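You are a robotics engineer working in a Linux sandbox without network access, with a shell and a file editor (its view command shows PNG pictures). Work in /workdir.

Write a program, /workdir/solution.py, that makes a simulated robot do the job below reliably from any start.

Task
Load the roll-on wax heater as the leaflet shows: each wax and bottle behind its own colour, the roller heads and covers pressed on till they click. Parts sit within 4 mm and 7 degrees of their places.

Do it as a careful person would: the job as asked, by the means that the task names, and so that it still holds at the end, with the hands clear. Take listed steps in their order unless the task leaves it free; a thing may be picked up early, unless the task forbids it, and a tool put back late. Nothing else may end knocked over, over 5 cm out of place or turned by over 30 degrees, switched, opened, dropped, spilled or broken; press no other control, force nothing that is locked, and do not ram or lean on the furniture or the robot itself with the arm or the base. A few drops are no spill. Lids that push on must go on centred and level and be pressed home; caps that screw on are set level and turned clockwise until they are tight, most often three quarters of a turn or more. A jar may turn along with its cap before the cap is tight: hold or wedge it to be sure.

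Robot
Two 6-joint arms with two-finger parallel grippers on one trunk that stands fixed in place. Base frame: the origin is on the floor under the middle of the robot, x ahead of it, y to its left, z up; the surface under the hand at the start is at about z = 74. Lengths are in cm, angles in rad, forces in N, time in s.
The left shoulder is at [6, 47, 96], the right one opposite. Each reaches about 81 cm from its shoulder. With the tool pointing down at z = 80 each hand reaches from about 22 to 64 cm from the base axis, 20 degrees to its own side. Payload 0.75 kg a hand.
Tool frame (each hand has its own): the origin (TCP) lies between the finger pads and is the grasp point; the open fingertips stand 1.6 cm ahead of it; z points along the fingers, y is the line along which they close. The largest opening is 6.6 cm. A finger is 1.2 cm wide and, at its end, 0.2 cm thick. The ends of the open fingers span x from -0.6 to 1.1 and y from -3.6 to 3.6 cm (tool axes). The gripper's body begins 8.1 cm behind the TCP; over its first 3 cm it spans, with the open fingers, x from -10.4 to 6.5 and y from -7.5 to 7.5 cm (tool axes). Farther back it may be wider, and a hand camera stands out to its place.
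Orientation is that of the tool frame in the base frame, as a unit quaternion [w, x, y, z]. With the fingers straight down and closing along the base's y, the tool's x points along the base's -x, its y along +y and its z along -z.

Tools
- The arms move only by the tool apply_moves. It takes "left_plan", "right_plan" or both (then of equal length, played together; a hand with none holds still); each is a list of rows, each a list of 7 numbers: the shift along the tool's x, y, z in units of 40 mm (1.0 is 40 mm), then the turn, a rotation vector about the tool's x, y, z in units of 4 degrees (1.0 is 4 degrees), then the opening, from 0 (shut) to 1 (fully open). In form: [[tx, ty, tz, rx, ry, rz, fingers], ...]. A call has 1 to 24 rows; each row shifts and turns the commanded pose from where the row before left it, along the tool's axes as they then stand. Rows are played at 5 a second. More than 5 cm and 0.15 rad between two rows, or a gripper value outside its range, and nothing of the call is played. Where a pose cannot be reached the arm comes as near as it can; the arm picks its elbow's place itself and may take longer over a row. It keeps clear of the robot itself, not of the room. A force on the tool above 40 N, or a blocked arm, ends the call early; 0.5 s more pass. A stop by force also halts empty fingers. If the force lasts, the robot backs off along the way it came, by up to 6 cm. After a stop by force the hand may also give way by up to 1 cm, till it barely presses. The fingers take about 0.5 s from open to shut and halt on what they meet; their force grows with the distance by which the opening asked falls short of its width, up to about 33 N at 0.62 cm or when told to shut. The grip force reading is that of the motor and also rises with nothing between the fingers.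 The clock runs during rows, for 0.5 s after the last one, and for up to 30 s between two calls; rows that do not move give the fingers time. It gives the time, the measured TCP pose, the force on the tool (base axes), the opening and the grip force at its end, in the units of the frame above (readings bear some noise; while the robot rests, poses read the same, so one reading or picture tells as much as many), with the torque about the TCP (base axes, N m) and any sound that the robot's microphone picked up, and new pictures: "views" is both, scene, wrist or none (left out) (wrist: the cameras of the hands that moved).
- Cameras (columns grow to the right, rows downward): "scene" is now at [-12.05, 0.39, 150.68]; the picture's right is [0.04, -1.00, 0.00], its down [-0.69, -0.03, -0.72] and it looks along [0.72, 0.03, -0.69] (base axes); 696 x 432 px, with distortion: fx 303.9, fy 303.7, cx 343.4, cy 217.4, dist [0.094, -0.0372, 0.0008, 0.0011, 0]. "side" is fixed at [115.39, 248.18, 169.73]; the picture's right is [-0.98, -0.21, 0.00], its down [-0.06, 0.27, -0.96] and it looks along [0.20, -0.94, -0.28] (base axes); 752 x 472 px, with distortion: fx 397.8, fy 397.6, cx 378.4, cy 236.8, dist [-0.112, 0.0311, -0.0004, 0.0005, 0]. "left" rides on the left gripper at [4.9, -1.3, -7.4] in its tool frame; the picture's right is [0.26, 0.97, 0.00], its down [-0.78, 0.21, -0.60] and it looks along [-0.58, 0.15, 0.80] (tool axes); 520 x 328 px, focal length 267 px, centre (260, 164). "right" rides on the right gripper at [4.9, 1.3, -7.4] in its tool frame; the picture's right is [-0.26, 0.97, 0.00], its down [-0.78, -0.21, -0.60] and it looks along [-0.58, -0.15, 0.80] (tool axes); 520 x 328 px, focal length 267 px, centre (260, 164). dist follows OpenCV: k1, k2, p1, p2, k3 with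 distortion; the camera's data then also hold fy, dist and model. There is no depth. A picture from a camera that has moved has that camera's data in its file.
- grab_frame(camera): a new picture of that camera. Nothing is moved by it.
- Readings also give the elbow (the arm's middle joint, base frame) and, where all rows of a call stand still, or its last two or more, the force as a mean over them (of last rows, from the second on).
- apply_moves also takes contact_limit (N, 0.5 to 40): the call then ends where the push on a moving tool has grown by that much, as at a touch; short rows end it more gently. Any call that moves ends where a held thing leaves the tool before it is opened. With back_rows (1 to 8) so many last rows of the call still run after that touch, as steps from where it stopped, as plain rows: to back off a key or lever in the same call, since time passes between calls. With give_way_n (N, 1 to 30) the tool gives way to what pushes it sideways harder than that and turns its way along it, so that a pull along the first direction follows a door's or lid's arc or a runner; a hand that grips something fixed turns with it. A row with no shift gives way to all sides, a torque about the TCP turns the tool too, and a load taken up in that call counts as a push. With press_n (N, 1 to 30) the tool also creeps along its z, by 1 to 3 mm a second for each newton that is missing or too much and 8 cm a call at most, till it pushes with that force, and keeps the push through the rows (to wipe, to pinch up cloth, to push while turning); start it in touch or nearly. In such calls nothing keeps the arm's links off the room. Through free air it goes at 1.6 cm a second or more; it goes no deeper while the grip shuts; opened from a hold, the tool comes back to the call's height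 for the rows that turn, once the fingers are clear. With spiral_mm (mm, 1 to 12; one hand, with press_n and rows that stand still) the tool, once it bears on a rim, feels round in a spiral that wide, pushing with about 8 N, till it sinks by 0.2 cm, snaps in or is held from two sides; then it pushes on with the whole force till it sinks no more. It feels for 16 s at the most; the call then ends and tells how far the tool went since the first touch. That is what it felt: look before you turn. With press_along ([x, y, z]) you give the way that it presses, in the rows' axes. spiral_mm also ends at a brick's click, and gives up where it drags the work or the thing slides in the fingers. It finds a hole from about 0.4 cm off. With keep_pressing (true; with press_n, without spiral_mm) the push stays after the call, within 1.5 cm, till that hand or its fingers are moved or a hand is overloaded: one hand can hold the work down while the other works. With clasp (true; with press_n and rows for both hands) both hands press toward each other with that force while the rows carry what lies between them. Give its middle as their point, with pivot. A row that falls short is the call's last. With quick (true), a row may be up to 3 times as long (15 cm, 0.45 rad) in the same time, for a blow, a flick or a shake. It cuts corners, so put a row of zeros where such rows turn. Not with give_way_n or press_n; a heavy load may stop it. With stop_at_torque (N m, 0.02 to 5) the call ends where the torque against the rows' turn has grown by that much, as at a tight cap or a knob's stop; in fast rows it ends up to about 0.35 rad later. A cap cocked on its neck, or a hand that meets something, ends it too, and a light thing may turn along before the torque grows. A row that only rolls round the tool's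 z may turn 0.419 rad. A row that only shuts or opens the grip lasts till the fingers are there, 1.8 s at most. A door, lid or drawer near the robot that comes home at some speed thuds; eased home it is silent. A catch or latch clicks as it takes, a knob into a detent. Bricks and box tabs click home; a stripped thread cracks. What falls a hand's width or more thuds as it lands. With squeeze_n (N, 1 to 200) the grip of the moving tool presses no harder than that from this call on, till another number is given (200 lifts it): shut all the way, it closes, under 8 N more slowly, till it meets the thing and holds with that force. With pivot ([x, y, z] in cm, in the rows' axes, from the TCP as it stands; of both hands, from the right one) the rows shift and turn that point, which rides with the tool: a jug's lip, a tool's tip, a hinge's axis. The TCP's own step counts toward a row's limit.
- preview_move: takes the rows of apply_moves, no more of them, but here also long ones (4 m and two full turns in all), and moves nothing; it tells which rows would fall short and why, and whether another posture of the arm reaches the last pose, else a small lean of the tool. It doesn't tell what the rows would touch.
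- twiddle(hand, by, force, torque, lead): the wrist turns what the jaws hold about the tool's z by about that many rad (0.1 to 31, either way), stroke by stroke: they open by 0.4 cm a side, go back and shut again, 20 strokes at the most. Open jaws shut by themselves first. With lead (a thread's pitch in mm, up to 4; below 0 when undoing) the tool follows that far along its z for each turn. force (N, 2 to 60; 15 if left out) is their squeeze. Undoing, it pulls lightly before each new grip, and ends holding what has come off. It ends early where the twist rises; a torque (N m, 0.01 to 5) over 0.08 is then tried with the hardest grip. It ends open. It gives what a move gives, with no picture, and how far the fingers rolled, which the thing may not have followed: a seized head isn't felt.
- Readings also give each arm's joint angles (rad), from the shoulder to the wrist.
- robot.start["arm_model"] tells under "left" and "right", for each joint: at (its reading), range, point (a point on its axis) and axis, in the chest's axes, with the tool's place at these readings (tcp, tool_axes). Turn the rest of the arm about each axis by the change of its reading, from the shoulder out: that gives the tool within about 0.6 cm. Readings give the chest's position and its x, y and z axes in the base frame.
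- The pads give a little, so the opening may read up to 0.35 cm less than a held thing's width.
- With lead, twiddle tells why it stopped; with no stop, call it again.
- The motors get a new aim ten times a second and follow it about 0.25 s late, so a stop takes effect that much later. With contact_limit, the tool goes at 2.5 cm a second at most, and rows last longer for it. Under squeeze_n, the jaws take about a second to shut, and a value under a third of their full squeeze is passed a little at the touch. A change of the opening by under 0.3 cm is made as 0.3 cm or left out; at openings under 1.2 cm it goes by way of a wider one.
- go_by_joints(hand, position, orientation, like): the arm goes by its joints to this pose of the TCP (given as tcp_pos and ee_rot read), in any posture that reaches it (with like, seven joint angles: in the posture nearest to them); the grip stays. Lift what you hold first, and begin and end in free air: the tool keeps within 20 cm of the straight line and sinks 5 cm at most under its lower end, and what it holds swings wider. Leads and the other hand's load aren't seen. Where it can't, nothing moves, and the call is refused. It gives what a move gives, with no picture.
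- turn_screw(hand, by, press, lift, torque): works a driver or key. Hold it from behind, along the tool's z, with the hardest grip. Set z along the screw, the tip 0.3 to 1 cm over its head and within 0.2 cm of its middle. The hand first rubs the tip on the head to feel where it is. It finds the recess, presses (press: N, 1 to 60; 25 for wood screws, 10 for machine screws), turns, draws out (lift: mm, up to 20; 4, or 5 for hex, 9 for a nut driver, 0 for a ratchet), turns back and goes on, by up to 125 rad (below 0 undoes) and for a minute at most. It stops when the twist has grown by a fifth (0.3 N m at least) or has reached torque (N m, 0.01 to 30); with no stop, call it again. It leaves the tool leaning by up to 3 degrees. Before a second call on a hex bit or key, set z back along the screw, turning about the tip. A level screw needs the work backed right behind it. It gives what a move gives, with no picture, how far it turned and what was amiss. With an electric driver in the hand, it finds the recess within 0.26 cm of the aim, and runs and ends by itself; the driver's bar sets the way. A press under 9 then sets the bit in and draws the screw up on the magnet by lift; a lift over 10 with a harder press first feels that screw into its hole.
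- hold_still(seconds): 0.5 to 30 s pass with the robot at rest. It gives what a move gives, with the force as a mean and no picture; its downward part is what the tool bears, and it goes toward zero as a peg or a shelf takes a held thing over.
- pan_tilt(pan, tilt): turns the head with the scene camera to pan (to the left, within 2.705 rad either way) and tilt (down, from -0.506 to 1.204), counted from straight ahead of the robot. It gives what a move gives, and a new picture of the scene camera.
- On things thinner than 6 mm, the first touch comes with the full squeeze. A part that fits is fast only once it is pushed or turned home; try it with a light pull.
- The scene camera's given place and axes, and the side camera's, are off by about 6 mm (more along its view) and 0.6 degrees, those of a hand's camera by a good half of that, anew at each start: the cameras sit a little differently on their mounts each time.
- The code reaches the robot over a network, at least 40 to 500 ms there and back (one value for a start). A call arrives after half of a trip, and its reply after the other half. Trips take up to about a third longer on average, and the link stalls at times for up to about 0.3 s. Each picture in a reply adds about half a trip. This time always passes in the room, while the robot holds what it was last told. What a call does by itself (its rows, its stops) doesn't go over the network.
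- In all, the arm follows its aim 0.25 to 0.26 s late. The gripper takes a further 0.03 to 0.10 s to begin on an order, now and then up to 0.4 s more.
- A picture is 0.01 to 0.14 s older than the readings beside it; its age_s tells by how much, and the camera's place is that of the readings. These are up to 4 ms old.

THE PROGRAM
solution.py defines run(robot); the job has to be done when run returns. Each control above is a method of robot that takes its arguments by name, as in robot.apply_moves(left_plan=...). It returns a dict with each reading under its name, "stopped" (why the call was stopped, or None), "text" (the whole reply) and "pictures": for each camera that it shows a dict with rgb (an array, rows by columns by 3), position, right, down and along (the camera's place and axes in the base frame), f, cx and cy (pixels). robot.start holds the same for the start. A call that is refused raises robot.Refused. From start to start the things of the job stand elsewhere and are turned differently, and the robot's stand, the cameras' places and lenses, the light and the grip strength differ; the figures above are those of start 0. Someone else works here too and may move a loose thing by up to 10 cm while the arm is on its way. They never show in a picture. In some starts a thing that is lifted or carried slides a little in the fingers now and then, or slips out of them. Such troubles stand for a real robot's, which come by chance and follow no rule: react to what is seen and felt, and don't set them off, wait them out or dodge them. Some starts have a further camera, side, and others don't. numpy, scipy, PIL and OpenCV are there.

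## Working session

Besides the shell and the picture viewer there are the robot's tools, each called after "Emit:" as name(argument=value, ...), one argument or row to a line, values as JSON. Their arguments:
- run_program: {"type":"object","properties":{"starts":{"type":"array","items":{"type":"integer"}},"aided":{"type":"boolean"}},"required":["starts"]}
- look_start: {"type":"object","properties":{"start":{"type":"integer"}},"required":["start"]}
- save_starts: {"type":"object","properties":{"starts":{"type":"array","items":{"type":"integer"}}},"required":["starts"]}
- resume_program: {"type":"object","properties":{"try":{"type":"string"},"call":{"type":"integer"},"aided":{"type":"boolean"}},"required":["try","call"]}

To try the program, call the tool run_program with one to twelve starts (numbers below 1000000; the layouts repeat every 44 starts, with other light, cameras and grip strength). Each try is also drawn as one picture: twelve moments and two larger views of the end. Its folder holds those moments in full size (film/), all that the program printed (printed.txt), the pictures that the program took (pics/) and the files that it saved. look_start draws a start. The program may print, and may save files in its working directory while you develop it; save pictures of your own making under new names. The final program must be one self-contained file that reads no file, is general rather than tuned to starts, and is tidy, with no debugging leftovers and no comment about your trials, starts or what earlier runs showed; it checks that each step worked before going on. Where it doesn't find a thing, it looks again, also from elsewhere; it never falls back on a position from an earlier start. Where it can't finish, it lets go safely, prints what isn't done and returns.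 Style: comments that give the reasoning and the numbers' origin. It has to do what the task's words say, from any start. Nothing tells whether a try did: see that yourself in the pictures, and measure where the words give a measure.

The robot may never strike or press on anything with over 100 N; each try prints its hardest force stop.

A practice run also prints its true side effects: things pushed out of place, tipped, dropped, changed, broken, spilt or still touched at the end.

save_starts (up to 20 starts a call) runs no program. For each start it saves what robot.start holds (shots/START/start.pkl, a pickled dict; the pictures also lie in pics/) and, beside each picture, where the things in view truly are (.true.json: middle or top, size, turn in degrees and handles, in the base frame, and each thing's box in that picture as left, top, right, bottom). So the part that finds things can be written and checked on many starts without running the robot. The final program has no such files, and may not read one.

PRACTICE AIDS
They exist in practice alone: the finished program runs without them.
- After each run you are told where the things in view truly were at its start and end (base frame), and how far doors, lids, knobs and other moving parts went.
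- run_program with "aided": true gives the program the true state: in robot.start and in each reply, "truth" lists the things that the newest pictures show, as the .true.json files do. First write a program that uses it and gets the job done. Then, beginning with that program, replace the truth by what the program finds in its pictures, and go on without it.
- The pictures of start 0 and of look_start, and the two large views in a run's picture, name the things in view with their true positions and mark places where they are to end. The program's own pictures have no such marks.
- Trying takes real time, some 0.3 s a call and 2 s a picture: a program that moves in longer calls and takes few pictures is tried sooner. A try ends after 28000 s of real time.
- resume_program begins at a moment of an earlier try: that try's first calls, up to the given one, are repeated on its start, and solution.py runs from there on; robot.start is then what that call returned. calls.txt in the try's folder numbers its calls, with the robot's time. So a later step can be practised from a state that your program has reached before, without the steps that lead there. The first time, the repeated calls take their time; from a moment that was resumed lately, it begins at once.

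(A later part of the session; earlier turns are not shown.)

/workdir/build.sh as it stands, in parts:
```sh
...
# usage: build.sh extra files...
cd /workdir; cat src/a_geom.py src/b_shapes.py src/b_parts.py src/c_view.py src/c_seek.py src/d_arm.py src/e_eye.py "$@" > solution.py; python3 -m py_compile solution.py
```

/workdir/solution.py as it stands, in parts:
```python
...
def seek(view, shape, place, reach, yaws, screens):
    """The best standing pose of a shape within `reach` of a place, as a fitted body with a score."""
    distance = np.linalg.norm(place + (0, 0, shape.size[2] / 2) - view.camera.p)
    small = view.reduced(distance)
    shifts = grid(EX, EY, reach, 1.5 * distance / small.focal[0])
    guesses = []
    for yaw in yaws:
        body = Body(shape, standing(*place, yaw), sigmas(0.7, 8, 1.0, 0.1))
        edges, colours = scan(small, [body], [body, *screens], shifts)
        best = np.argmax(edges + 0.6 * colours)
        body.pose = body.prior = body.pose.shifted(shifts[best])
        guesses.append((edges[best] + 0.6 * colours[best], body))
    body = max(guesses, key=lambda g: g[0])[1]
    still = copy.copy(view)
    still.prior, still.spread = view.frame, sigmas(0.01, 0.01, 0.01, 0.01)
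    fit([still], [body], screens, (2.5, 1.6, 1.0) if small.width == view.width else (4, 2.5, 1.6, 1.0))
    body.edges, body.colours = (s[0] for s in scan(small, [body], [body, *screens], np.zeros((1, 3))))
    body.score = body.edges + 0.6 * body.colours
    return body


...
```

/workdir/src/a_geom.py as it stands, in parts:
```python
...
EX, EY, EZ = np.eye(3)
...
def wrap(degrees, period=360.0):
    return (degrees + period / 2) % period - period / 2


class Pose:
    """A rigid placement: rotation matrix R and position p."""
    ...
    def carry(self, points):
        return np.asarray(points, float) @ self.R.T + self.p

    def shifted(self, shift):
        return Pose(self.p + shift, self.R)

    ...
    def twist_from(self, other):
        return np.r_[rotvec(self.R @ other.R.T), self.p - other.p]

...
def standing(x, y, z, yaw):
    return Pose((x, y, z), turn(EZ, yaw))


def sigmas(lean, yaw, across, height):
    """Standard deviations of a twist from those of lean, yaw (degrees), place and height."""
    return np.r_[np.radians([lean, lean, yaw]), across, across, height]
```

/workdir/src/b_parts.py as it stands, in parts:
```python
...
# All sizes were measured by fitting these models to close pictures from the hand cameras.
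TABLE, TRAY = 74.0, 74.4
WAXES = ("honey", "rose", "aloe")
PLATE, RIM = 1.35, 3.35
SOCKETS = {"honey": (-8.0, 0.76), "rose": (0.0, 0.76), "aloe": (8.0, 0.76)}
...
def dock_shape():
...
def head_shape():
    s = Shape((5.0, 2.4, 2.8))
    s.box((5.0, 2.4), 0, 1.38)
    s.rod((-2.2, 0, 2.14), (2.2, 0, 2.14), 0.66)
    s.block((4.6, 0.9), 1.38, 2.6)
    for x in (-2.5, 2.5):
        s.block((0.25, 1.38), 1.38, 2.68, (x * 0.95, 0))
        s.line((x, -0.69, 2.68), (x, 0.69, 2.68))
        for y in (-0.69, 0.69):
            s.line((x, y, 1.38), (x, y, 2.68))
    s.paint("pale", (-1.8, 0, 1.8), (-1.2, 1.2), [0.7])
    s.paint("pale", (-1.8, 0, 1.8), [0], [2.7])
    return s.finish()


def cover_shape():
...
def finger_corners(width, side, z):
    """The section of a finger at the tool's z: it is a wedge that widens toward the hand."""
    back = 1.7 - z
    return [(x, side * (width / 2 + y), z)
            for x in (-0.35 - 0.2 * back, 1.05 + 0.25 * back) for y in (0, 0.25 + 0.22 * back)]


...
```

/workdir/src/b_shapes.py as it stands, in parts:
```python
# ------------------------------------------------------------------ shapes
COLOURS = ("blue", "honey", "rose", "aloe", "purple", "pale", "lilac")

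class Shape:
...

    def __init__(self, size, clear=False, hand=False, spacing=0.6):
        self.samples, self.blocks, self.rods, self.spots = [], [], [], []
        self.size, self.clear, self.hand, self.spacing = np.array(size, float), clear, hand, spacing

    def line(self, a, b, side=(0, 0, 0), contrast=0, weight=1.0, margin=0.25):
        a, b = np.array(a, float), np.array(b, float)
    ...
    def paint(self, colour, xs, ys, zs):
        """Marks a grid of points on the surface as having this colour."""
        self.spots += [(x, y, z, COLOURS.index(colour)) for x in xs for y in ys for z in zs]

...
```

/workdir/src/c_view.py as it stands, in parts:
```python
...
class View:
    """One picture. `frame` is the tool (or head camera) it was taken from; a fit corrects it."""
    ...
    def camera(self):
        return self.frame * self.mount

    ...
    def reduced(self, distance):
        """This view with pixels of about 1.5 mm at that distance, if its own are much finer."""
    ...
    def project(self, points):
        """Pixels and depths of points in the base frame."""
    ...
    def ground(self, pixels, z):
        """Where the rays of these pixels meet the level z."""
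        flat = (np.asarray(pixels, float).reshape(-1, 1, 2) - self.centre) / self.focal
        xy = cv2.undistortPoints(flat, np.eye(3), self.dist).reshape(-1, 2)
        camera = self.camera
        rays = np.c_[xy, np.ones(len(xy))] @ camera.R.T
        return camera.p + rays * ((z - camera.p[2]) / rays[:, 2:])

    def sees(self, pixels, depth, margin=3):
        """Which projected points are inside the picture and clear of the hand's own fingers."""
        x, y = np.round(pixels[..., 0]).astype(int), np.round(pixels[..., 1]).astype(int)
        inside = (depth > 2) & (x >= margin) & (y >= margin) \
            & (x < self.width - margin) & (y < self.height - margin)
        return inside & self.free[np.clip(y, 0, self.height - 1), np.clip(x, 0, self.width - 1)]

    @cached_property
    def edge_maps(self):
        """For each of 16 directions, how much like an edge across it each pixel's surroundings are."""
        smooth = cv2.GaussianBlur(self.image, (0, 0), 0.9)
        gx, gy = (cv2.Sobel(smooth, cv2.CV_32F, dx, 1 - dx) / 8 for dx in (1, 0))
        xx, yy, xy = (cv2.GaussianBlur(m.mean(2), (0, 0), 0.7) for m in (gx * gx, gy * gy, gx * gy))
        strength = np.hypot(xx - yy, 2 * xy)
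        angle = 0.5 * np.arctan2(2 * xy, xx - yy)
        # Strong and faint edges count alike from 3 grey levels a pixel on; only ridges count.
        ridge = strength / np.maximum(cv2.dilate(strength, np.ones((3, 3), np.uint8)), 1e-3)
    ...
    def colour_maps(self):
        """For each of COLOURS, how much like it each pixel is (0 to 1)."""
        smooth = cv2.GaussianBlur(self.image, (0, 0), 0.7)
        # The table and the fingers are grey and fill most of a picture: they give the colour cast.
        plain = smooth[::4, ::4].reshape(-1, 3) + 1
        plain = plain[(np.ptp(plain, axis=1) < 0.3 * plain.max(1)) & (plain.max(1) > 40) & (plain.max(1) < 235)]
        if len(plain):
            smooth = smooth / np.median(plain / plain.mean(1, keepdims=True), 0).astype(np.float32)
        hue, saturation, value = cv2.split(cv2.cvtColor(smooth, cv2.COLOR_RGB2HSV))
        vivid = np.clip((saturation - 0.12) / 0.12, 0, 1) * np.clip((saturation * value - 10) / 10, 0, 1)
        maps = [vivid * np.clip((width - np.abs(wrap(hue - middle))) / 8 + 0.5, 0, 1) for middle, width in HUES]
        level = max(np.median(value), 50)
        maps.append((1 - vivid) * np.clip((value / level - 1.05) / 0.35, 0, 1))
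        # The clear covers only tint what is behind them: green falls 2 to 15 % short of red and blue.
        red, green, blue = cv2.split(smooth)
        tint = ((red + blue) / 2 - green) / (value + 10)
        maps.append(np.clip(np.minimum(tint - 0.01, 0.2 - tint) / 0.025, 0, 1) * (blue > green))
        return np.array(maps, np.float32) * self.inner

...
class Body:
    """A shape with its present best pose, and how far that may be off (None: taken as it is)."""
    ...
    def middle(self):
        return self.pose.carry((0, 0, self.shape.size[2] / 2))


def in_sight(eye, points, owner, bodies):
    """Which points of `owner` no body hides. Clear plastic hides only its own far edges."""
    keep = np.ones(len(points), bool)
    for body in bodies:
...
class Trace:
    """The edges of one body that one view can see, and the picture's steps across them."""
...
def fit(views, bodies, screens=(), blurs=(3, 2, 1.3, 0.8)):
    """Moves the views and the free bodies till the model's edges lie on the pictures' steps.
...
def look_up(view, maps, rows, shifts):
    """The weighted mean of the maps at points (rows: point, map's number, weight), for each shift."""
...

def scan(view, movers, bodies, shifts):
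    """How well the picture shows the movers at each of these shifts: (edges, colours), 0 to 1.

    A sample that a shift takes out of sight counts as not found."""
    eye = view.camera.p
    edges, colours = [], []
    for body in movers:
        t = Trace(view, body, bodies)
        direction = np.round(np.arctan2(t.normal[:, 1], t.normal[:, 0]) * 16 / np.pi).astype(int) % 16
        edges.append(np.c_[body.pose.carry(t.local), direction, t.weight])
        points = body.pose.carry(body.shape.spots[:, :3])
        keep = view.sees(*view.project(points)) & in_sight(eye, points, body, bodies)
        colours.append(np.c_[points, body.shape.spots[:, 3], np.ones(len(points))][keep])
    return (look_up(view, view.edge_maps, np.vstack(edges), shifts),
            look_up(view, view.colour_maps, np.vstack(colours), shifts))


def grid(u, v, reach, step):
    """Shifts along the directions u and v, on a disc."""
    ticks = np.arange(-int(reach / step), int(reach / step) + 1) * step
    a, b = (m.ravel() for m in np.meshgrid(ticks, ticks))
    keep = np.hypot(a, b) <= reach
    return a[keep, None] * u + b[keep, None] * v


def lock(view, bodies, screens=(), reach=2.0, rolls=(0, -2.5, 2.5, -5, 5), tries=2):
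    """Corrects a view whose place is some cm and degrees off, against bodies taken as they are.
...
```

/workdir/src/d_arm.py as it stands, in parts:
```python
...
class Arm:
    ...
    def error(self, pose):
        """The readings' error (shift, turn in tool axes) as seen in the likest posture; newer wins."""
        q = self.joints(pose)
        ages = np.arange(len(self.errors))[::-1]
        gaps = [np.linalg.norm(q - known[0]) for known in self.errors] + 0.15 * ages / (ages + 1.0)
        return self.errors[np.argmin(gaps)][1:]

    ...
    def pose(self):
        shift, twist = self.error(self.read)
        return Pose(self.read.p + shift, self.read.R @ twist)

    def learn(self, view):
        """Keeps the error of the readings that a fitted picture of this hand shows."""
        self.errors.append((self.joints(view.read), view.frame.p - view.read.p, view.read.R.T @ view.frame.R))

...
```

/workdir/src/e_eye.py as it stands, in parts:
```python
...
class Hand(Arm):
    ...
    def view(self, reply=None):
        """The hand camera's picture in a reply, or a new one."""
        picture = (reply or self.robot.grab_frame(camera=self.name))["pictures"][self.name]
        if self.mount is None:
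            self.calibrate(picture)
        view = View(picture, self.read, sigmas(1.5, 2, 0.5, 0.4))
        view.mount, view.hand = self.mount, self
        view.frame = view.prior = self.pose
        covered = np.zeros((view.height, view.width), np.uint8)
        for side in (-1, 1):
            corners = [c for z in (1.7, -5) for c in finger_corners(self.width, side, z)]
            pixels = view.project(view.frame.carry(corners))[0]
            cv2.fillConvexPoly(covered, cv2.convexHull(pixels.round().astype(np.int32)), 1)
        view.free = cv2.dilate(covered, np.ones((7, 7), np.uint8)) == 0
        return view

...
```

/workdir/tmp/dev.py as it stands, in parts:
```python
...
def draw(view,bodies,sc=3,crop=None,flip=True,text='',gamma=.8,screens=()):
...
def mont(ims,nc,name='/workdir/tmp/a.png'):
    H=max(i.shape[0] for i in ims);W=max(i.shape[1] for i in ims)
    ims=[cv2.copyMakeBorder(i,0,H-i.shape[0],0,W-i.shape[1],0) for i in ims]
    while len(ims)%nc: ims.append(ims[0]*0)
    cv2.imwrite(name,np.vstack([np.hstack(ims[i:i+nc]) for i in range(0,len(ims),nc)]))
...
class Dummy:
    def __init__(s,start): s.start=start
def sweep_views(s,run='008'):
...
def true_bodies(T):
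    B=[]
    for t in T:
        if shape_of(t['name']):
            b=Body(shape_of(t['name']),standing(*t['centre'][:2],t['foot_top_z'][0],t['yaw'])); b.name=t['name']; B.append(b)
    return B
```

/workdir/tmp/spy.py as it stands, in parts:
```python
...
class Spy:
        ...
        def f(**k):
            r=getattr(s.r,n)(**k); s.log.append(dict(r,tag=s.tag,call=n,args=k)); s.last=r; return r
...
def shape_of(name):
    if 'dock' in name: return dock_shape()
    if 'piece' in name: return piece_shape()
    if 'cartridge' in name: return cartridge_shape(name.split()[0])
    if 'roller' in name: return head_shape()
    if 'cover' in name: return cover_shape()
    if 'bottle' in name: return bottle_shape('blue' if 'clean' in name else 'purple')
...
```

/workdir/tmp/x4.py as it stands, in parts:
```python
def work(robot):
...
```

```bash
cd /workdir && python3 - <<'EOF'
import re
s=open('src/c_view.py').read()
s=s.replace('''def scan(view, movers, bodies, shifts):
    """How well the picture shows the movers at each of these shifts: (edges, colours), 0 to 1.

    A sample that a shift takes out of sight counts as not found."""''','''def scan(view, movers, bodies, shifts, least=0.0):
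    """How well the picture shows the movers at each of these shifts: (edges, colours), 0 to 1.

    A sample that a shift takes out of sight counts as not found. Edges are looked up only where
    the colours reach the share `least` of their best, which saves most of the work."""''')
s=s.replace('''    return (look_up(view, view.edge_maps, np.vstack(edges), shifts),
            look_up(view, view.colour_maps, np.vstack(colours), shifts))
''','''    colours = look_up(view, view.colour_maps, np.vstack(colours), shifts)
    likely, scores = colours >= least * colours.max(), np.zeros(len(shifts))
    scores[likely] = look_up(view, view.edge_maps, np.vstack(edges), shifts[likely])
    return scores, colours
''')
s=s.replace('''    @cached_property
    def edge_maps(self):''','''    def patch(self, points):
        """The pixels within the outline of these points."""
        mask = np.zeros((self.height, self.width), np.uint8)
        pixels = np.clip(self.project(points)[0], -5000, 5000).round().astype(np.int32)
        return cv2.fillConvexPoly(mask, cv2.convexHull(pixels), 1)

    @cached_property
    def edge_maps(self):''')
s=s.replace('''        return self.pose.carry((0, 0, self.shape.size[2] / 2))
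''','''        return self.pose.carry((0, 0, self.shape.size[2] / 2))

    @property
    def corners(self):
        return self.pose.carry(self.shape.size * list(itertools.product((-0.5, 0.5), (-0.5, 0.5), (0, 1))))
''')
open('src/c_view.py','w').write(s)
s=open('src/e_eye.py').read()
s=s.replace('''        covered = np.zeros((view.height, view.width), np.uint8)
        for side in (-1, 1):
            corners = [c for z in (1.7, -5) for c in finger_corners(self.width, side, z)]
            pixels = view.project(view.frame.carry(corners))[0]
            cv2.fillConvexPoly(covered, cv2.convexHull(pixels.round().astype(np.int32)), 1)
''','''        covered = sum(view.patch(view.frame.carry([c for z in (1.7, -5) for c in finger_corners(self.width, side, z)]))
                      for side in (-1, 1))
''')
s=s.replace("sigmas(1.5, 2, 0.5, 0.4)","sigmas(3, 3, 0.4, 0.4)")
open('src/e_eye.py','w').write(s)
EOF
cat > src/c_seek.py <<'EOF'


def seeds(view, shape, centre, reach):
    """Places on the table that cover all where the picture has the shape's colours."""
    spots = shape.spots[shape.spots[:, 2] >= 0.3 * shape.size[2]]
    rows = np.c_[spots[:, :2] * 0.3, spots[:, 2:], np.ones(len(spots))] + (*centre, 0, 0)
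    shifts = grid(EX, EY, reach, 0.8)
    # Beyond the work area lie the leaflet and the floor, whose colours are those of the parts.
    shifts = shifts[np.all((centre + shifts >= AREA[0]) & (centre + shifts <= AREA[1]), axis=1)]
    scores = look_up(view, view.colour_maps, rows, shifts) if len(shifts) else np.zeros(1)
    places = []
    while len(places) < 14 and scores.max() > 0.3:
        best = shifts[np.argmax(scores)]
        places.append(centre + best)
        scores[np.linalg.norm(shifts - best, axis=1) < 3] = 0
    return places


def seek(view, shape, place, reach, yaws, screens=()):
    """The best standing pose of a shape within `reach` of a place, as a fitted body with a score."""
    distance = np.linalg.norm(place + (0, 0, shape.size[2] / 2) - view.camera.p)
    small = view.reduced(distance)
    shifts = grid(EX, EY, reach, 1.5 * distance / small.focal[0])
    guesses = []
    for yaw in yaws:
        body = Body(shape, standing(*place, yaw), sigmas(0.7, 8, 1.0, 0.1))
        edges, colours = scan(small, [body], [body, *screens], shifts, least=0.4)
        best = np.argmax(edges + 0.6 * colours)
        body.pose = body.prior = body.pose.shifted(shifts[best])
        guesses.append((edges[best] + 0.6 * colours[best], body))
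    body = max(guesses, key=lambda g: g[0])[1]
    still = copy.copy(view)
    still.prior, still.spread = view.frame, sigmas(0.01, 0.01, 0.01, 0.01)
    fit([still], [body], screens, (2.5, 1.6, 1.0) if small.width == view.width else (4, 2.5, 1.6, 1.0))
    body.edges, body.colours = (s[0] for s in scan(small, [body], [body, *screens], np.zeros((1, 3))))
    # A corner of a thing matches by chance more easily than the whole of it.
    body.score = (body.edges + 0.5 * body.colours) * body.shown / (body.shown + 12)
    return body


def detect(view, shapes, centre, reach, known=()):
    """All things of these shapes that stand within reach of a place, best first.

    What mostly shares its pixels, or its ground, with a better or known thing is a part of that."""
    found = [seek(view, shape, place, 2.8, [0] if shape.round else range(0, 180, 15), known)
             for shape in shapes for place in seeds(view, shape, centre, reach)]
    kept, taken = [], np.zeros_like(view.free, np.uint8)
    for body in known:
        taken |= view.patch(body.corners)
    for body in sorted(found, key=lambda b: -b.score):
        own = view.patch(body.corners) * view.free
        if body.score > 0.45 and body.edges > 0.22 and body.colours > 0.3 and (own & taken).sum() < 0.7 * own.sum() \
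                and not any(overlap(body, other) for other in [*kept, *known]):
            kept.append(body)
            taken |= own
    return kept


def overlap(a, b):
    """Whether two standing bodies share more than a third of the smaller one's ground."""
    area = cv2.intersectConvexConvex(*(np.float32(x.corners[[0, 2, 6, 4], :2]) for x in (a, b)))[0]
    return area > min(x.shape.size[0] * x.shape.size[1] for x in (a, b)) / 3
EOF
python3 - <<'EOF'
s=open('/workdir/src/b_shapes.py').read()
s=s.replace("def __init__(self, size, clear=False, hand=False, spacing=0.6):","def __init__(self, size, clear=False, hand=False, spacing=0.6):")
s=s.replace("""        self.size, self.clear, self.hand, self.spacing = np.array(size, float), clear, hand, spacing
""","""        self.size, self.clear, self.hand, self.spacing = np.array(size, float), clear, hand, spacing
        self.round = size[0] == size[1]
""")
open('/workdir/src/b_shapes.py','w').write(s)
s=open('/workdir/src/b_parts.py').read()
s=s.replace("TABLE, TRAY = 74.0, 74.4\n","TABLE, TRAY = 74.0, 74.4\nAREA = np.array([[19, -65, 70], [76, 65, 80]])\n")
open('/workdir/src/b_parts.py','w').write(s)
EOF
cat > tmp/t8.py <<'EOF'
exec(open('/workdir/tmp/dev.py').read())
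N={'piece':3,'cover':3,'roller':3,'honey cartridge':1,'rose cartridge':1,'aloe cartridge':1,'bottle clean':1,'bottle oil':1}
SH={n:shape_of(n) for n in N}; NM={id(s):n for n,s in SH.items()}
for s in map(int,sys.argv[1:]):
    H,V,T=sweep_views(s); B=true_bodies(T); t0=time.time()
    pic=H['left'].robot.start['pictures']['scene']; hv=View(pic,Pose(pic['position']),sigmas(.6,.6,.6,.6))
    dock=seek(hv,dock_shape(),np.array([50,3,TABLE]),22,range(0,360,6))
    d=[b for b in B if 'dock' in b.name][0]; print(s,'dock',dock.pose.p-d.pose.p,wrap(dock.pose.yaw-d.pose.yaw),dock.score,dock.support,time.time()-t0)
    ALL=[]
    for k,v in enumerate(V):
        v.frame=v.prior=Pose(v.read.p,v.read.R@v.hand.error(v.read)[1])
        c=v.ground([260,180],TRAY)[0]
        for it in range(2):
            C=detect(v,SH.values(),c,30,[dock])
            if not C: break
            for b in C: b.spread=sigmas(.2,10,3,.05)
            fit([v],C,[dock],(3,2,1.3,1))
        if len(C)>=3: v.hand.learn(v)
        ALL+=C
    K=[]
    for b in sorted(ALL,key=lambda b:-b.score):
        if not any(overlap(b,o) for o in K): K.append(b)
    for n,c in N.items():
        txt=''
        for i,b in enumerate([b for b in K if b.shape is SH[n]]):
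            t=min([t for t in B if all(x in t.name for x in n.split())],key=lambda t:np.linalg.norm(t.pose.p[:2]-b.pose.p[:2]))
            dd=np.linalg.norm(t.pose.p[:2]-b.pose.p[:2]); yy=0 if b.shape.round else wrap(b.pose.yaw-t.pose.yaw,180)
            txt+=(' || ' if i==c else ' ')+'%.2f(%.1f,%.0f)'%(b.score,dd,yy)+('!!' if i<c and (dd>2 or abs(yy)>10) else '')
        print('   ',n.split()[-1 if 'bottle' in n else 0],txt,end=';')
    print('\n',time.time()-t0)
EOF
(OMP_NUM_THREADS=1 python3 tmp/t8.py 1 3 5 8 11 >tmp/o1 & OMP_NUM_THREADS=1 python3 tmp/t8.py 14 20 30 32 34 > tmp/o2; wait); cat tmp/o1 tmp/o2
```

```text
1 dock [-0.21 -0.97  0.  ] 0.378564760704478 0.6435521543483762 0.7935400454579085 2.1962547302246094
    piece  0.87(0.6,3) 0.84(0.3,3) 0.75(0.9,3);    cover  0.72(0.4,3) 0.70(0.2,3) 0.69(0.6,3);    roller  0.53(26.2,82)!! 0.52(0.2,-0) 0.49(25.0,80)!!;    honey  0.85(0.3,-1) || 0.51(99.8,-5);    rose  0.79(0.6,-1);    aloe  0.84(0.2,-1);    clean  0.82(1.1,0);    oil  0.79(0.4,0);
 36.76280188560486
3 dock [-0.3  -1.73 -0.  ] 0.36461984364493105 0.6222169728190884 0.7717083702740415 1.5928442478179932
    piece  0.72(0.7,0) 0.68(0.4,2) 0.64(1.5,5);    cover  0.85(0.5,3) 0.82(1.1,2) 0.73(1.4,0) || 0.49(4.8,2);    roller  0.73(0.1,1) 0.72(0.3,1) 0.71(0.1,0) || 0.59(54.7,-7) 0.51(17.4,-27);    honey  0.85(0.1,1) || 0.65(102.8,-69) 0.53(105.3,-66);    rose  0.74(0.2,1);    aloe  0.87(0.1,2);    clean  0.75(1.1,0);    oil  0.73(0.4,0);
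 36.43107223510742
5 dock [-0.48 -1.55 -0.01] -0.39709497932170734 0.5757485221399773 0.7243698047891161 1.386484146118164
    piece  0.84(0.6,-0) 0.68(0.4,-2) 0.64(0.4,-2);    cover  0.83(0.1,-0) 0.77(0.2,-1) 0.50(3.3,-2)!!;    roller  0.68(0.7,2) 0.63(54.3,9)!! 0.61(0.6,1) || 0.55(24.3,-42) 0.52(1.0,2) 0.48(34.0,-13) 0.46(20.1,-15);    honey  0.72(0.8,2) || 0.59(101.5,-68) 0.48(105.1,-12);    rose  0.73(1.4,6);    aloe  0.80(0.3,3);    clean  0.79(0.4,0);    oil  0.77(0.4,0);
 37.560067892074585
8 dock [ 0.04 -0.73 -0.01] -0.4333316435995016 0.6515687365642343 0.7322817363605656 1.6675219535827637
    piece  0.75(0.2,-0) 0.74(0.5,-1) 0.65(0.3,-0);    cover  0.89(0.3,1) 0.85(0.2,0) 0.85(0.3,0) || 0.46(6.0,-1);    roller  0.76(1.6,-7) 0.74(1.2,-7) 0.74(2.0,-7) || 0.71(0.7,-7) 0.57(49.1,-71) 0.53(54.2,70) 0.51(46.6,70) 0.50(18.2,-18) 0.50(35.1,74) 0.50(44.5,73) 0.47(25.2,-12);    honey  0.79(2.0,-7) || 0.78(1.7,-7) 0.66(101.1,-70) 0.47(104.5,-68);    rose  0.67(2.7,-7)!! || 0.64(2.5,-7);    aloe  0.82(1.4,-7) || 0.82(0.9,-7);    clean  0.78(0.1,0);    oil  0.77(2.5,0)!! || 0.67(0.4,0);
 39.11287569999695
11 dock [ 0.1  -0.18  0.01] -0.37473958258686935 0.6702797307043582 0.7560945664079132 2.4842469692230225
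    piece  0.83(0.5,2) 0.71(0.9,1) 0.68(0.8,1);    cover  0.85(0.5,1) 0.85(0.6,1) 0.77(0.4,1) || 0.53(4.5,1);    roller  0.69(0.5,0) 0.61(0.8,-3) 0.56(1.1,-3) || 0.50(12.3,53);    honey  0.72(1.0,-2);    rose  0.67(1.4,-2);    aloe  0.81(0.7,-2);    clean  0.78(0.2,0);    oil  0.75(0.4,0);
 36.37127113342285
14 dock [-0.47 -0.29 -0.01] 0.9452048154582826 0.572321101311403 0.6625077223080763 1.6103577613830566
    piece  0.82(0.4,-2) 0.79(0.5,1) 0.64(0.8,-1);    cover  0.85(0.3,-2) 0.84(0.7,-2) 0.79(0.7,-2) || 0.58(6.1,-0);    roller  0.76(0.0,-1) 0.75(0.1,-1) 0.75(0.1,-1);    honey  0.81(0.2,-1);    rose  0.74(0.3,1);    aloe  0.86(0.1,-1);    clean  0.78(0.3,0);    oil  0.73(0.1,0);
 35.81263542175293
20 dock [ 0.25 -0.29  0.01] 0.38769018344913775 0.7491013587491346 0.7815432866470089 2.0331788063049316
    piece  0.82(0.1,-2) 0.80(0.2,-3) 0.68(0.5,-3);    cover  0.87(0.2,-3) 0.75(0.2,-2) 0.68(0.2,-3) || 0.48(6.2,-10);    roller  0.73(0.3,4) 0.67(0.3,2) 0.65(0.3,2) || 0.57(20.0,-74) 0.55(23.7,87) 0.51(45.5,-88) 0.49(29.0,4);    honey  0.82(0.1,2) || 0.58(99.2,-56) 0.56(106.8,-67);    rose  0.68(0.2,2);    aloe  0.76(0.2,2);    clean  0.79(0.6,0);    oil  0.78(0.7,0);
 34.76017379760742
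30 dock [-0.6  -0.82  0.  ] -0.1188910005327557 0.3894857409507787 0.6873638692744738 1.5238544940948486
    piece  0.85(0.9,4) 0.67(2.9,4)!! 0.67(1.3,2) || 0.65(1.5,3) 0.63(3.8,16);    cover  0.84(0.7,3) 0.79(1.0,3) 0.73(0.5,3);    roller  0.80(0.1,-1) 0.75(0.2,-1) 0.74(0.4,-1) || 0.50(18.8,-85) 0.50(42.4,45) 0.48(31.1,1) 0.46(46.4,11);    honey  0.80(0.3,0) || 0.58(103.8,-59);    rose  0.72(0.3,3);    aloe  0.82(0.3,-2);    clean  0.78(0.5,0);    oil  0.80(0.4,0);
 35.490551233291626
32 dock [0.72 0.87 0.01] -0.6246027966148233 0.7308840170002012 0.7631956283328052 1.7974133491516113
    piece  0.82(0.4,3) 0.77(0.7,3) 0.61(0.8,2) || 0.58(3.2,3);    cover  0.88(0.7,3) 0.81(0.3,2) 0.80(0.3,2) || 0.64(3.4,2) 0.46(13.6,-8);    roller  0.80(0.5,-1) 0.75(0.6,-1) 0.73(0.6,-1) || 0.58(49.9,-74) 0.52(16.6,-5) 0.48(22.3,70);    honey  0.79(0.6,-1);    rose  0.72(0.5,1);    aloe  0.86(0.5,-1);    clean  0.77(0.8,0);    oil  0.70(0.4,0);
 36.19311165809631
34 dock [ 1.12  1.14 -0.  ] 1.07527530153709 0.550381064229075 0.715673080543523 1.6334519386291504
    piece  0.82(0.2,0) 0.81(0.2,2) 0.65(0.4,2);    cover  0.89(0.5,-1) 0.79(0.4,0) 0.76(0.4,0);    roller  0.74(0.7,5) 0.71(0.6,4) 0.70(0.9,4) || 0.52(22.8,-75) 0.52(43.3,85) 0.52(53.9,76) 0.51(27.7,82) 0.51(18.3,42);    honey  0.80(0.8,4) || 0.58(44.3,47);    rose  0.74(1.4,5);    aloe  0.78(0.3,4) || 0.75(1.7,6);    clean  0.79(0.3,0);    oil  0.77(0.9,0);
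 36.47396802902222
```

```bash
cd /workdir && cat > tmp/t9.py <<'EOF'
exec(open('/workdir/tmp/dev.py').read())
N={'piece':3,'cover':3,'roller':3,'honey cartridge':1,'rose cartridge':1,'aloe cartridge':1,'bottle clean':1,'bottle oil':1}
SH={n:shape_of(n) for n in N}; NM={id(s):n for n,s in SH.items()}
ims=[]
for s,ks in ((1,(5,6)),(5,(1,6)),(30,(1,2))):
    H,V,T=sweep_views(s); B=true_bodies(T)
    for k in ks:
        v=V[k]; c=v.ground([260,180],TRAY)[0]
        for it in range(2):
            C=detect(v,SH.values(),c,30,[])
            for b in C: b.spread=sigmas(.2,10,3,.05)
            fit([v],C,[],(3,2,1.3,1))
        print(s,k,[(NM[id(b.shape)],round(b.edges,2),round(b.colours,2),round(b.shown),round(b.score,2)) for b in C])
        ims.append(draw(v,C,1.3,text=f'{s} {k}'))
mont(ims,3)
EOF
python3 tmp/t9.py | sed 's/np.float64//g'
```

```text
1 5 [('aloe cartridge', (0.44), (1.0), 47, (0.75)), ('bottle oil', (0.5), (0.96), 38, (0.75)), ('roller', (0.27), (1.0), 18, (0.53)), ('roller', (0.24), (0.86), 42, (0.52)), ('roller', (0.42), (0.51), 40, (0.52)), ('roller', (0.28), (1.0), 21, (0.51)), ('roller', (0.25), (0.68), 46, (0.47)), ('roller', (0.3), (0.63), 37, (0.46))]
1 6 [('rose cartridge', (0.45), (0.94), 67, (0.79)), ('bottle oil', (0.55), (0.97), 38, (0.79)), ('honey cartridge', (0.5), (1.0), 44, (0.79))]
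5 1 [('cover', (0.6), (0.89), 49, (0.84)), ('cover', (0.53), (0.88), 47, (0.78)), ('bottle clean', (0.54), (1.0), 23, (0.68)), ('piece', (0.34), (1.0), 51, (0.68)), ('piece', (0.28), (0.93), 59, (0.63)), ('roller', (0.34), (0.74), 40, (0.55)), ('cover', (0.26), (0.67), 49, (0.48))]
5 6 [('aloe cartridge', (0.41), (1.0), 83, (0.79)), ('bottle oil', (0.55), (1.0), 34, (0.77)), ('honey cartridge', (0.39), (0.89), 69, (0.72)), ('roller', (0.42), (0.97), 39, (0.69)), ('rose cartridge', (0.33), (0.8), 64, (0.63)), ('roller', (0.48), (0.64), 36, (0.6)), ('roller', (0.48), (0.5), 28, (0.51))]
30 1 [('cover', (0.6), (0.88), 49, (0.84)), ('cover', (0.58), (0.86), 47, (0.8)), ('cover', (0.58), (0.67), 51, (0.74)), ('piece', (0.33), (1.0), 48, (0.67)), ('piece', (0.29), (0.92), 57, (0.63)), ('piece', (0.25), (0.98), 30, (0.53))]
30 2 [('piece', (0.52), (0.91), 80, (0.85)), ('bottle clean', (0.55), (1.0), 34, (0.78)), ('cover', (0.57), (0.88), 33, (0.76)), ('piece', (0.34), (0.8), 61, (0.64)), ('piece', (0.41), (0.62), 54, (0.6)), ('roller', (0.32), (1.0), 26, (0.56)), ('cover', (0.3), (0.68), 41, (0.51))]
```

View /workdir/tmp/a.png

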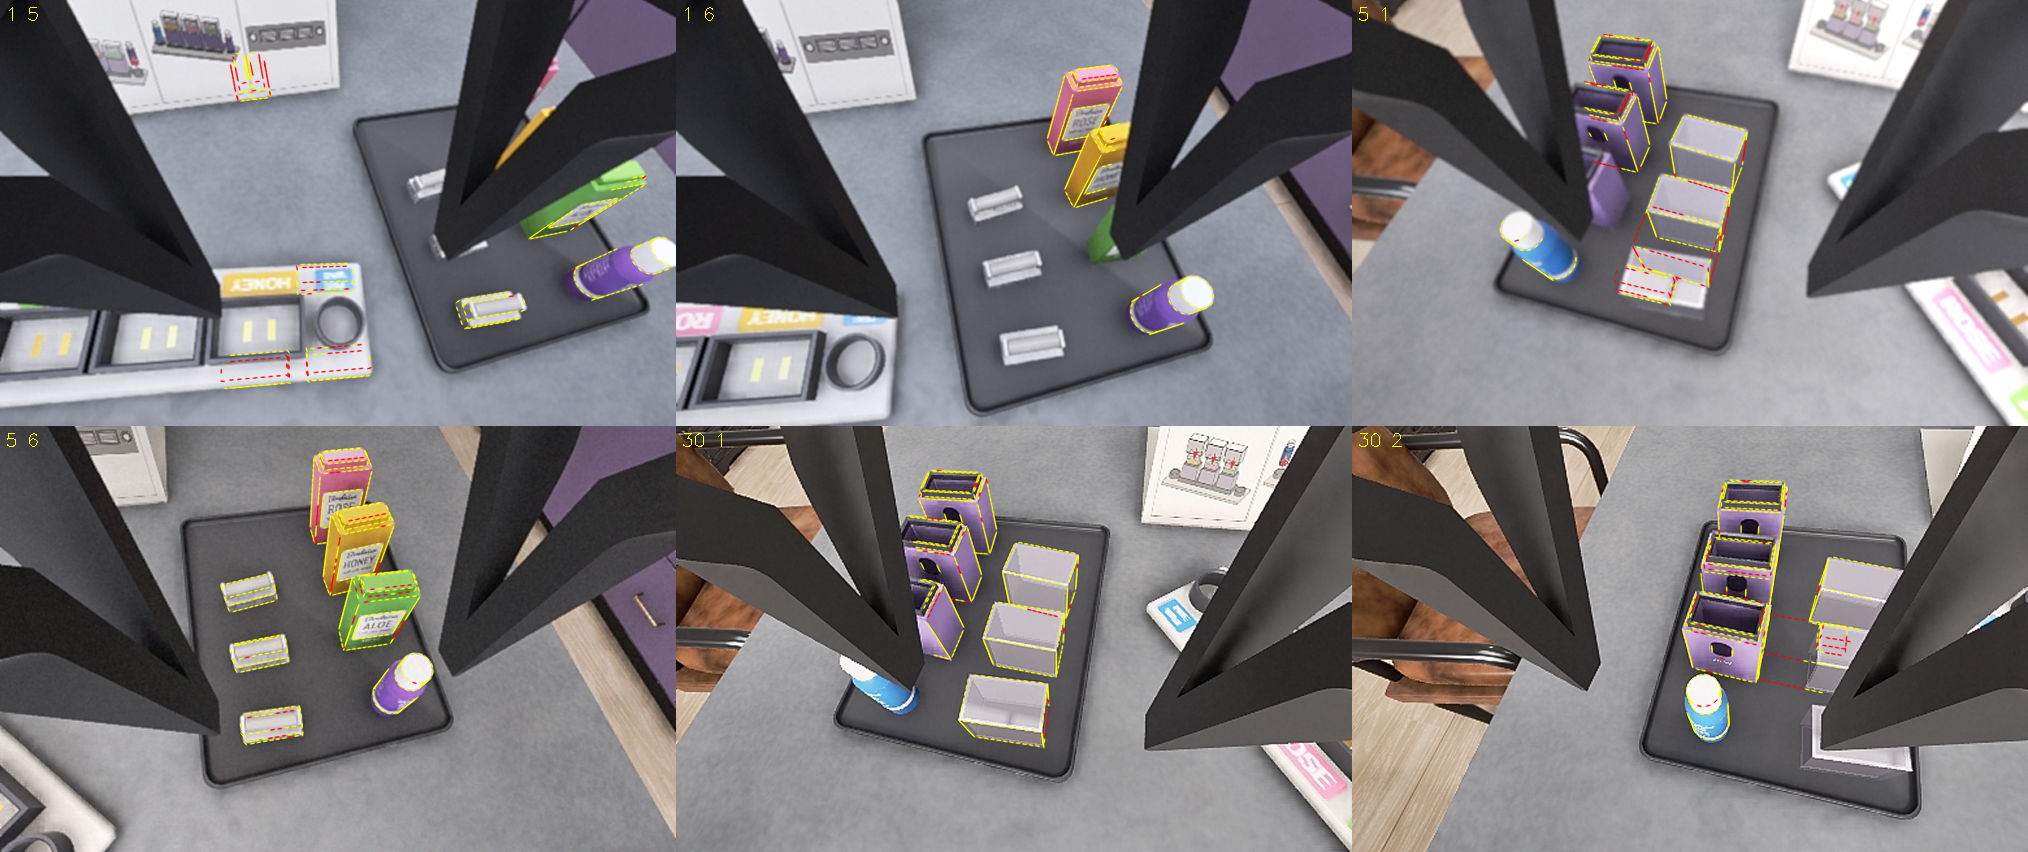

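```bash
cd /workdir && python3 - <<'EOF'
s=open('src/c_view.py').read()
s=s.replace('''        level = max(np.median(value), 50)
        maps.append((1 - vivid) * np.clip((value / level - 1.05) / 0.35, 0, 1))
''','''        # Pale is brighter than the table, or than the ground around it where that is a dark tray.
        around = cv2.medianBlur(np.clip(value, 0, 255).astype(np.uint8), 41)
        level = np.clip(around, 50, max(np.median(value), 50))
        pale = (1 - vivid) * np.clip((value / level - 1.05) / 0.35, 0, 1)
        maps += [pale, 1 - pale]
''')
s=s.replace('''        maps.append(np.clip(np.minimum(tint - 0.01, 0.2 - tint) / 0.025, 0, 1) * (blue > green))
''','''        lilac = np.clip(np.minimum(tint - 0.01, 0.2 - tint) / 0.025, 0, 1) * (blue > green)
        # Where they mirror a lamp they are white instead.
        maps.append(np.maximum(lilac, 0.7 * pale))
''')
open('src/c_view.py','w').write(s)
s=open('src/b_shapes.py').read()
s=s.replace('"pale", "lilac")','"pale", "dull", "lilac")')
open('src/b_shapes.py','w').write(s)
s=open('src/b_parts.py').read()
s=s.replace('''    s.paint("pale", (-1.8, 0, 1.8), [0], [2.7])
''','''    s.paint("pale", (-1.8, 0, 1.8), [0], [2.7])
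    s.paint("dull", (-3.4, 3.4), (-0.8, 0.8), [0.6])
    s.paint("dull", (-1.2, 1.2), (-2.2, 2.2), [0])
''')
open('src/b_parts.py','w').write(s)
s=open('src/c_seek.py').read()
a=s.index('def detect'); 
s=s[:a]+'''def detect(view, shapes, centre, reach, known=()):
    """All things of these shapes that stand within reach of a place, best first.

    What mostly shares its pixels, or its ground, with a better or known thing is a part of that."""
    kept, taken = [], np.zeros_like(view.free, np.uint8)
    for body in known:
        taken |= view.patch(body.corners)

    def best_at(shape, place):
        return seek(view, shape, place, 2.8, [0] if shape.round else range(0, 180, 15), [*known, *kept])

    found = [best_at(shape, place) for shape in shapes for place in seeds(view, shape, centre, reach)]
    for body in sorted(found, key=lambda b: -b.score):
        if body.score < 0.35 or any(clash(body, other) for other in [*kept, *known]):
            continue
        if (view.patch(body.corners) & taken).any():
            # The things found since may hide a part of this one.
            body = best_at(body.shape, body.pose.p)
        own = view.patch(body.corners) * view.free
        if body.score > 0.45 and body.edges > 0.25 and body.colours > 0.3 and (own & taken).sum() < 0.7 * own.sum() \\
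                and not any(clash(body, other) for other in [*kept, *known]):
            kept.append(body)
            taken |= own
    return kept


def clash(a, b):
    """Whether two standing bodies are nearer than real things can be, give or take a centimetre."""
    area = cv2.intersectConvexConvex(*(np.float32(x.corners[[0, 2, 6, 4], :2]) for x in (a, b)))[0]
    return area > min(x.shape.size[0] * x.shape.size[1] for x in (a, b)) / 4 \\
        or np.linalg.norm((a.pose.p - b.pose.p)[:2]) < 3.2
'''
open('src/c_seek.py','w').write(s)
s=open('tmp/t8.py').read()
s=s.replace('overlap(','clash(')
s=s.replace('''        for it in range(2):
            C=detect(v,SH.values(),c,30,[dock])
            if not C: break
            for b in C: b.spread=sigmas(.2,10,3,.05)
            fit([v],C,[dock],(3,2,1.3,1))
        if len(C)>=3: v.hand.learn(v)
''','''        anchors=[]
        if Trace(v,dock,[dock]).weight.sum()>100:
            if lock(v,[dock],reach=4)>.55: anchors=[Body(dock.shape,dock.pose,sigmas(.1,.7,.8,.05))]
            else: v.frame=v.prior; print('nolock',k)
        for it in range(2):
            before=v.frame
            C=detect(v,SH.values(),c,30,[dock])
            if not C+anchors: break
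            for b in C: b.spread=sigmas(.2,10,3,.05)
            fit([v],C+anchors,[],(3,2,1.3,1))
            if np.linalg.norm(v.frame.twist_from(before)[:3])<.025: break
        if len(C)>=3 or anchors: v.hand.learn(v)
''')
open('tmp/t8.py','w').write(s)
EOF
(OMP_NUM_THREADS=1 python3 tmp/t8.py 1 3 5 8 11 >tmp/o1 & OMP_NUM_THREADS=1 python3 tmp/t8.py 14 20 30 32 34 > tmp/o2; wait); cat tmp/o1 tmp/o2 | grep -v dock | sed 's/    / /g'
```

```text
 piece  0.86(0.3,1) 0.84(0.2,0) 0.81(0.3,1); cover  0.79(0.2,1) 0.72(0.2,0) 0.70(0.5,1) || 0.49(40.4,6) 0.48(31.3,9) 0.46(21.3,1) 0.46(37.0,-83); roller  0.71(0.5,1) 0.50(0.3,3); honey  0.82(0.1,-0); rose  0.80(0.5,1); aloe  0.82(0.0,0); clean  0.81(0.6,0); oil  0.80(0.6,0);
 23.405574798583984
 piece  0.74(0.6,-2) 0.68(0.9,-1) 0.66(0.4,0); cover  0.85(0.6,0) 0.84(0.9,-0) 0.79(0.6,0) || 0.54(29.0,9) 0.51(38.0,-2) 0.49(42.9,-90) 0.45(47.4,-2); roller  0.76(0.1,0) 0.72(0.8,-0) 0.71(0.2,-0) || 0.47(51.5,67); honey  0.84(0.1,0) || 0.53(104.9,-8) 0.46(98.3,-7); rose  0.82(0.1,0); aloe  0.87(0.1,1); clean  0.77(0.5,0); oil  0.77(1.1,0);
 27.72582197189331
 piece  0.84(0.4,-0) 0.68(0.3,-1) 0.67(0.6,-2); cover  0.84(0.2,-1) 0.79(0.1,-1) 0.78(0.4,-1); roller  0.71(0.2,1) 0.71(0.1,-1) 0.66(0.5,-0); honey  0.81(0.1,0) || 0.59(101.4,-69); rose  0.75(0.1,0); aloe  0.80(0.1,1); clean  0.78(0.2,0); oil  0.77(0.3,0);
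 29.989757299423218
 piece  0.75(0.0,-1) 0.73(0.4,-2) 0.64(0.6,-2); cover  0.89(0.3,-0) 0.84(0.2,-1) 0.83(0.2,-0) || 0.57(24.2,-9) 0.53(37.0,-90) 0.49(4.7,-88) 0.47(40.7,90) 0.47(44.9,-0); roller  0.76(0.3,-1) 0.75(0.7,-1) 0.72(0.2,-1) || 0.46(13.2,4) 0.45(53.8,70); honey  0.79(0.4,-1) || 0.61(100.6,-71); rose  0.75(0.5,-1); aloe  0.82(0.3,-1); clean  0.78(0.3,0); oil  0.77(0.8,0);
 24.210215091705322
 piece  0.82(0.4,1) 0.77(0.6,1) 0.77(0.8,0); cover  0.85(0.4,0) 0.85(0.3,1) 0.81(0.4,1) || 0.51(3.4,2); roller  0.76(0.3,-0) 0.71(0.2,-1) 0.69(0.3,2) || 0.47(50.0,89); honey  0.79(0.3,-0); rose  0.76(0.1,0); aloe  0.81(0.2,0); clean  0.76(0.2,0); oil  0.74(0.2,0);
 26.31751585006714
 piece  0.82(0.6,0) 0.78(0.7,3) 0.67(0.5,-0); cover  0.88(0.5,0) 0.85(0.6,-0) 0.79(0.6,-0) || 0.49(18.9,7) 0.48(46.9,8) 0.48(3.5,0); roller  0.76(0.0,-1) 0.75(0.1,-1) 0.75(0.0,-1); honey  0.81(0.2,-1); rose  0.84(0.3,2); aloe  0.86(0.1,-1); clean  0.75(0.3,0); oil  0.73(0.1,0);
 26.436196327209473
 piece  0.80(0.2,-2) 0.77(0.2,-1) 0.73(0.3,-2); cover  0.88(0.1,-2) 0.81(0.3,-2) 0.80(0.2,-3) || 0.57(34.2,12) 0.57(23.8,5) 0.51(43.9,-73) 0.50(49.3,5) 0.47(6.4,-10); roller  0.76(0.3,1) 0.74(0.3,2) 0.74(0.3,1) || 0.55(19.9,-74) 0.48(48.1,-79) 0.47(98.0,19); honey  0.82(0.3,1) || 0.60(100.4,-55); rose  0.77(0.1,1); aloe  0.75(0.5,2); clean  0.81(0.7,0); oil  0.77(0.3,0);
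 27.773083448410034
 piece  0.85(0.4,1) 0.76(0.6,1) 0.69(0.5,1) || 0.69(3.7,1); cover  0.84(0.3,1) 0.81(0.3,1) 0.79(0.3,0) || 0.55(30.8,19) 0.52(51.0,10); roller  0.80(0.2,-0) 0.75(0.2,-0) 0.73(0.2,-0); honey  0.80(0.1,1) || 0.57(101.7,-62); rose  0.78(0.1,4); aloe  0.82(0.1,-1); clean  0.78(0.3,0); oil  0.81(0.6,0);
 27.90393567085266
 piece  0.82(0.3,1) 0.76(0.5,1) 0.65(0.7,-0); cover  0.87(0.5,1) 0.81(0.1,0) 0.81(0.1,0) || 0.53(53.1,6) 0.52(28.8,-89) 0.51(20.7,0) 0.50(41.8,-14); roller  0.79(0.5,-1) 0.77(0.5,-2) 0.73(0.7,-2); honey  0.78(0.5,0); rose  0.78(0.6,1); aloe  0.86(0.6,-2); clean  0.77(0.2,0); oil  0.70(0.4,0);
 24.50626301765442
 piece  0.81(0.5,1) 0.81(0.3,2) 0.71(0.7,2); cover  0.88(0.2,0) 0.79(0.5,1) 0.76(0.4,1) || 0.55(24.5,-1) 0.47(22.3,-86); roller  0.75(0.6,4) 0.74(0.9,4) 0.74(0.7,4) || 0.51(23.8,-76) 0.45(52.9,-8); honey  0.81(0.8,4); rose  0.80(1.4,5); aloe  0.78(0.4,4); clean  0.79(0.4,0); oil  0.77(0.8,0);
 28.822595834732056
```

```bash
cd /workdir && sed -i 's/or np.linalg.norm((a.pose.p - b.pose.p)\[:2\]) < 3.2/or np.linalg.norm((a.pose.p - b.pose.p)[:2]) < (a.shape.size[1] + b.shape.size[1]) \/ 2 + 0.6/' src/c_seek.py && cat > tmp/t10.py <<'EOF'
exec(open('/workdir/tmp/dev.py').read())
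H,V,T=sweep_views(1); B=true_bodies(T); v=V[6]; c=v.ground([260,180],TRAY)[0]
sh=head_shape(); C=[]
for p in seeds(v,sh,c,30):
    b=seek(v,sh,p,2.8,range(0,180,15)); print(p,b.pose.p,b.pose.yaw,b.edges,b.colours,b.shown,b.support); C.append(b)
print([b.pose.p for b in B if 'roller' in b.name])
m=(v.colour_maps[5]*255).astype('u1')[::-1,::-1]
mont([draw(v,C,2),cv2.resize(np.dstack([m]*3),None,fx=2,fy=2)],2)
EOF
python3 tmp/t10.py
```

```text
[ 40.93 -58.58  74.4 ] [ 39.79 -58.99  74.4 ] 0.5462529295192534 0.0959247249573884 0.4935249835252762 37.81272919816837 0.3443002955286083
[ 44.13 -58.58  74.4 ] [ 42.05 -58.95  74.4 ] 1.261530507213236 0.09796253077581457 0.5126826167106628 33.07712583470676 0.3346121403824994
[ 47.33 -58.58  74.4 ] [ 47.09 -58.87  74.4 ] 2.0158660595346056 0.09113047318103887 0.611886066198349 34.55218245229282 0.2897693247337696
[ 44.93 -55.38  74.4 ] [ 45.2  -54.57  74.4 ] 44.58308376443132 0.027208945532557937 0.6441325653683055 36.07147811451067 0.20445762928070788
[ 48.13 -55.38  74.4 ] [ 46.68 -56.58  74.4 ] 44.72610427869983 0.02975200299811431 0.6299696326255798 35.23795206137428 0.20881397156676124
[ 74.53 -53.78  74.4 ] [ 72.43 -52.62  74.39] 17.026663286696706 0.027311020810258168 0.759112760424614 15.60282543787179 0.2356452962197918
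[ 70.53 -51.38  74.4 ] [ 68.41 -49.56  74.4 ] 119.80257071989058 0.07258247225876915 0.5337087512016296 21.484436693925907 0.49099090622466485
[ 73.73 -50.58  74.4 ] [ 71.41 -48.14  74.4 ] 87.49781064912217 0.20631797838678317 0.7272727272727273 25.47108823382109 0.46786543919327916
[ 43.33 -48.18  74.4 ] [ 43.83 -46.99  74.4 ] 102.39867904076907 0.13109954207008676 0.8511047638379611 39.298304678047316 0.4139741121765857
[ 37.73 -47.38  74.4 ] [ 37.98 -44.82  74.4 ] 61.832986248305595 0.028422931934431205 0.6845324841829447 46.33582681733351 0.1986774843746209
[ 72.13 -47.38  74.4 ] [ 70.57 -47.95  74.39] 87.35045181829845 0.3260192004408573 0.45454545454545453 25.72416231640178 0.6305563032253388
[ 75.33 -46.58  74.4 ] [ 72.71 -47.09  74.4 ] 162.61002843342212 0.07779068526773825 0.6424723680202777 25.467683220083046 0.3423599761841913
[ 43.33 -44.98  74.4 ] [ 43.85 -46.99  74.4 ] 101.71903579823194 0.13040805984142556 0.8281185214336102 39.25361256386942 0.3991017955048819
[ 36.13 -44.18  74.4 ] [ 37.44 -42.02  74.4 ] 44.92299787553593 0.009203865119640267 0.7036056151756873 47.72634262845477 0.20912991612518522
[array([ 44.2, -33.3,  74.4]), array([ 51.1, -33.3,  74.4]), array([ 58. , -33.3,  74.4])]
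```

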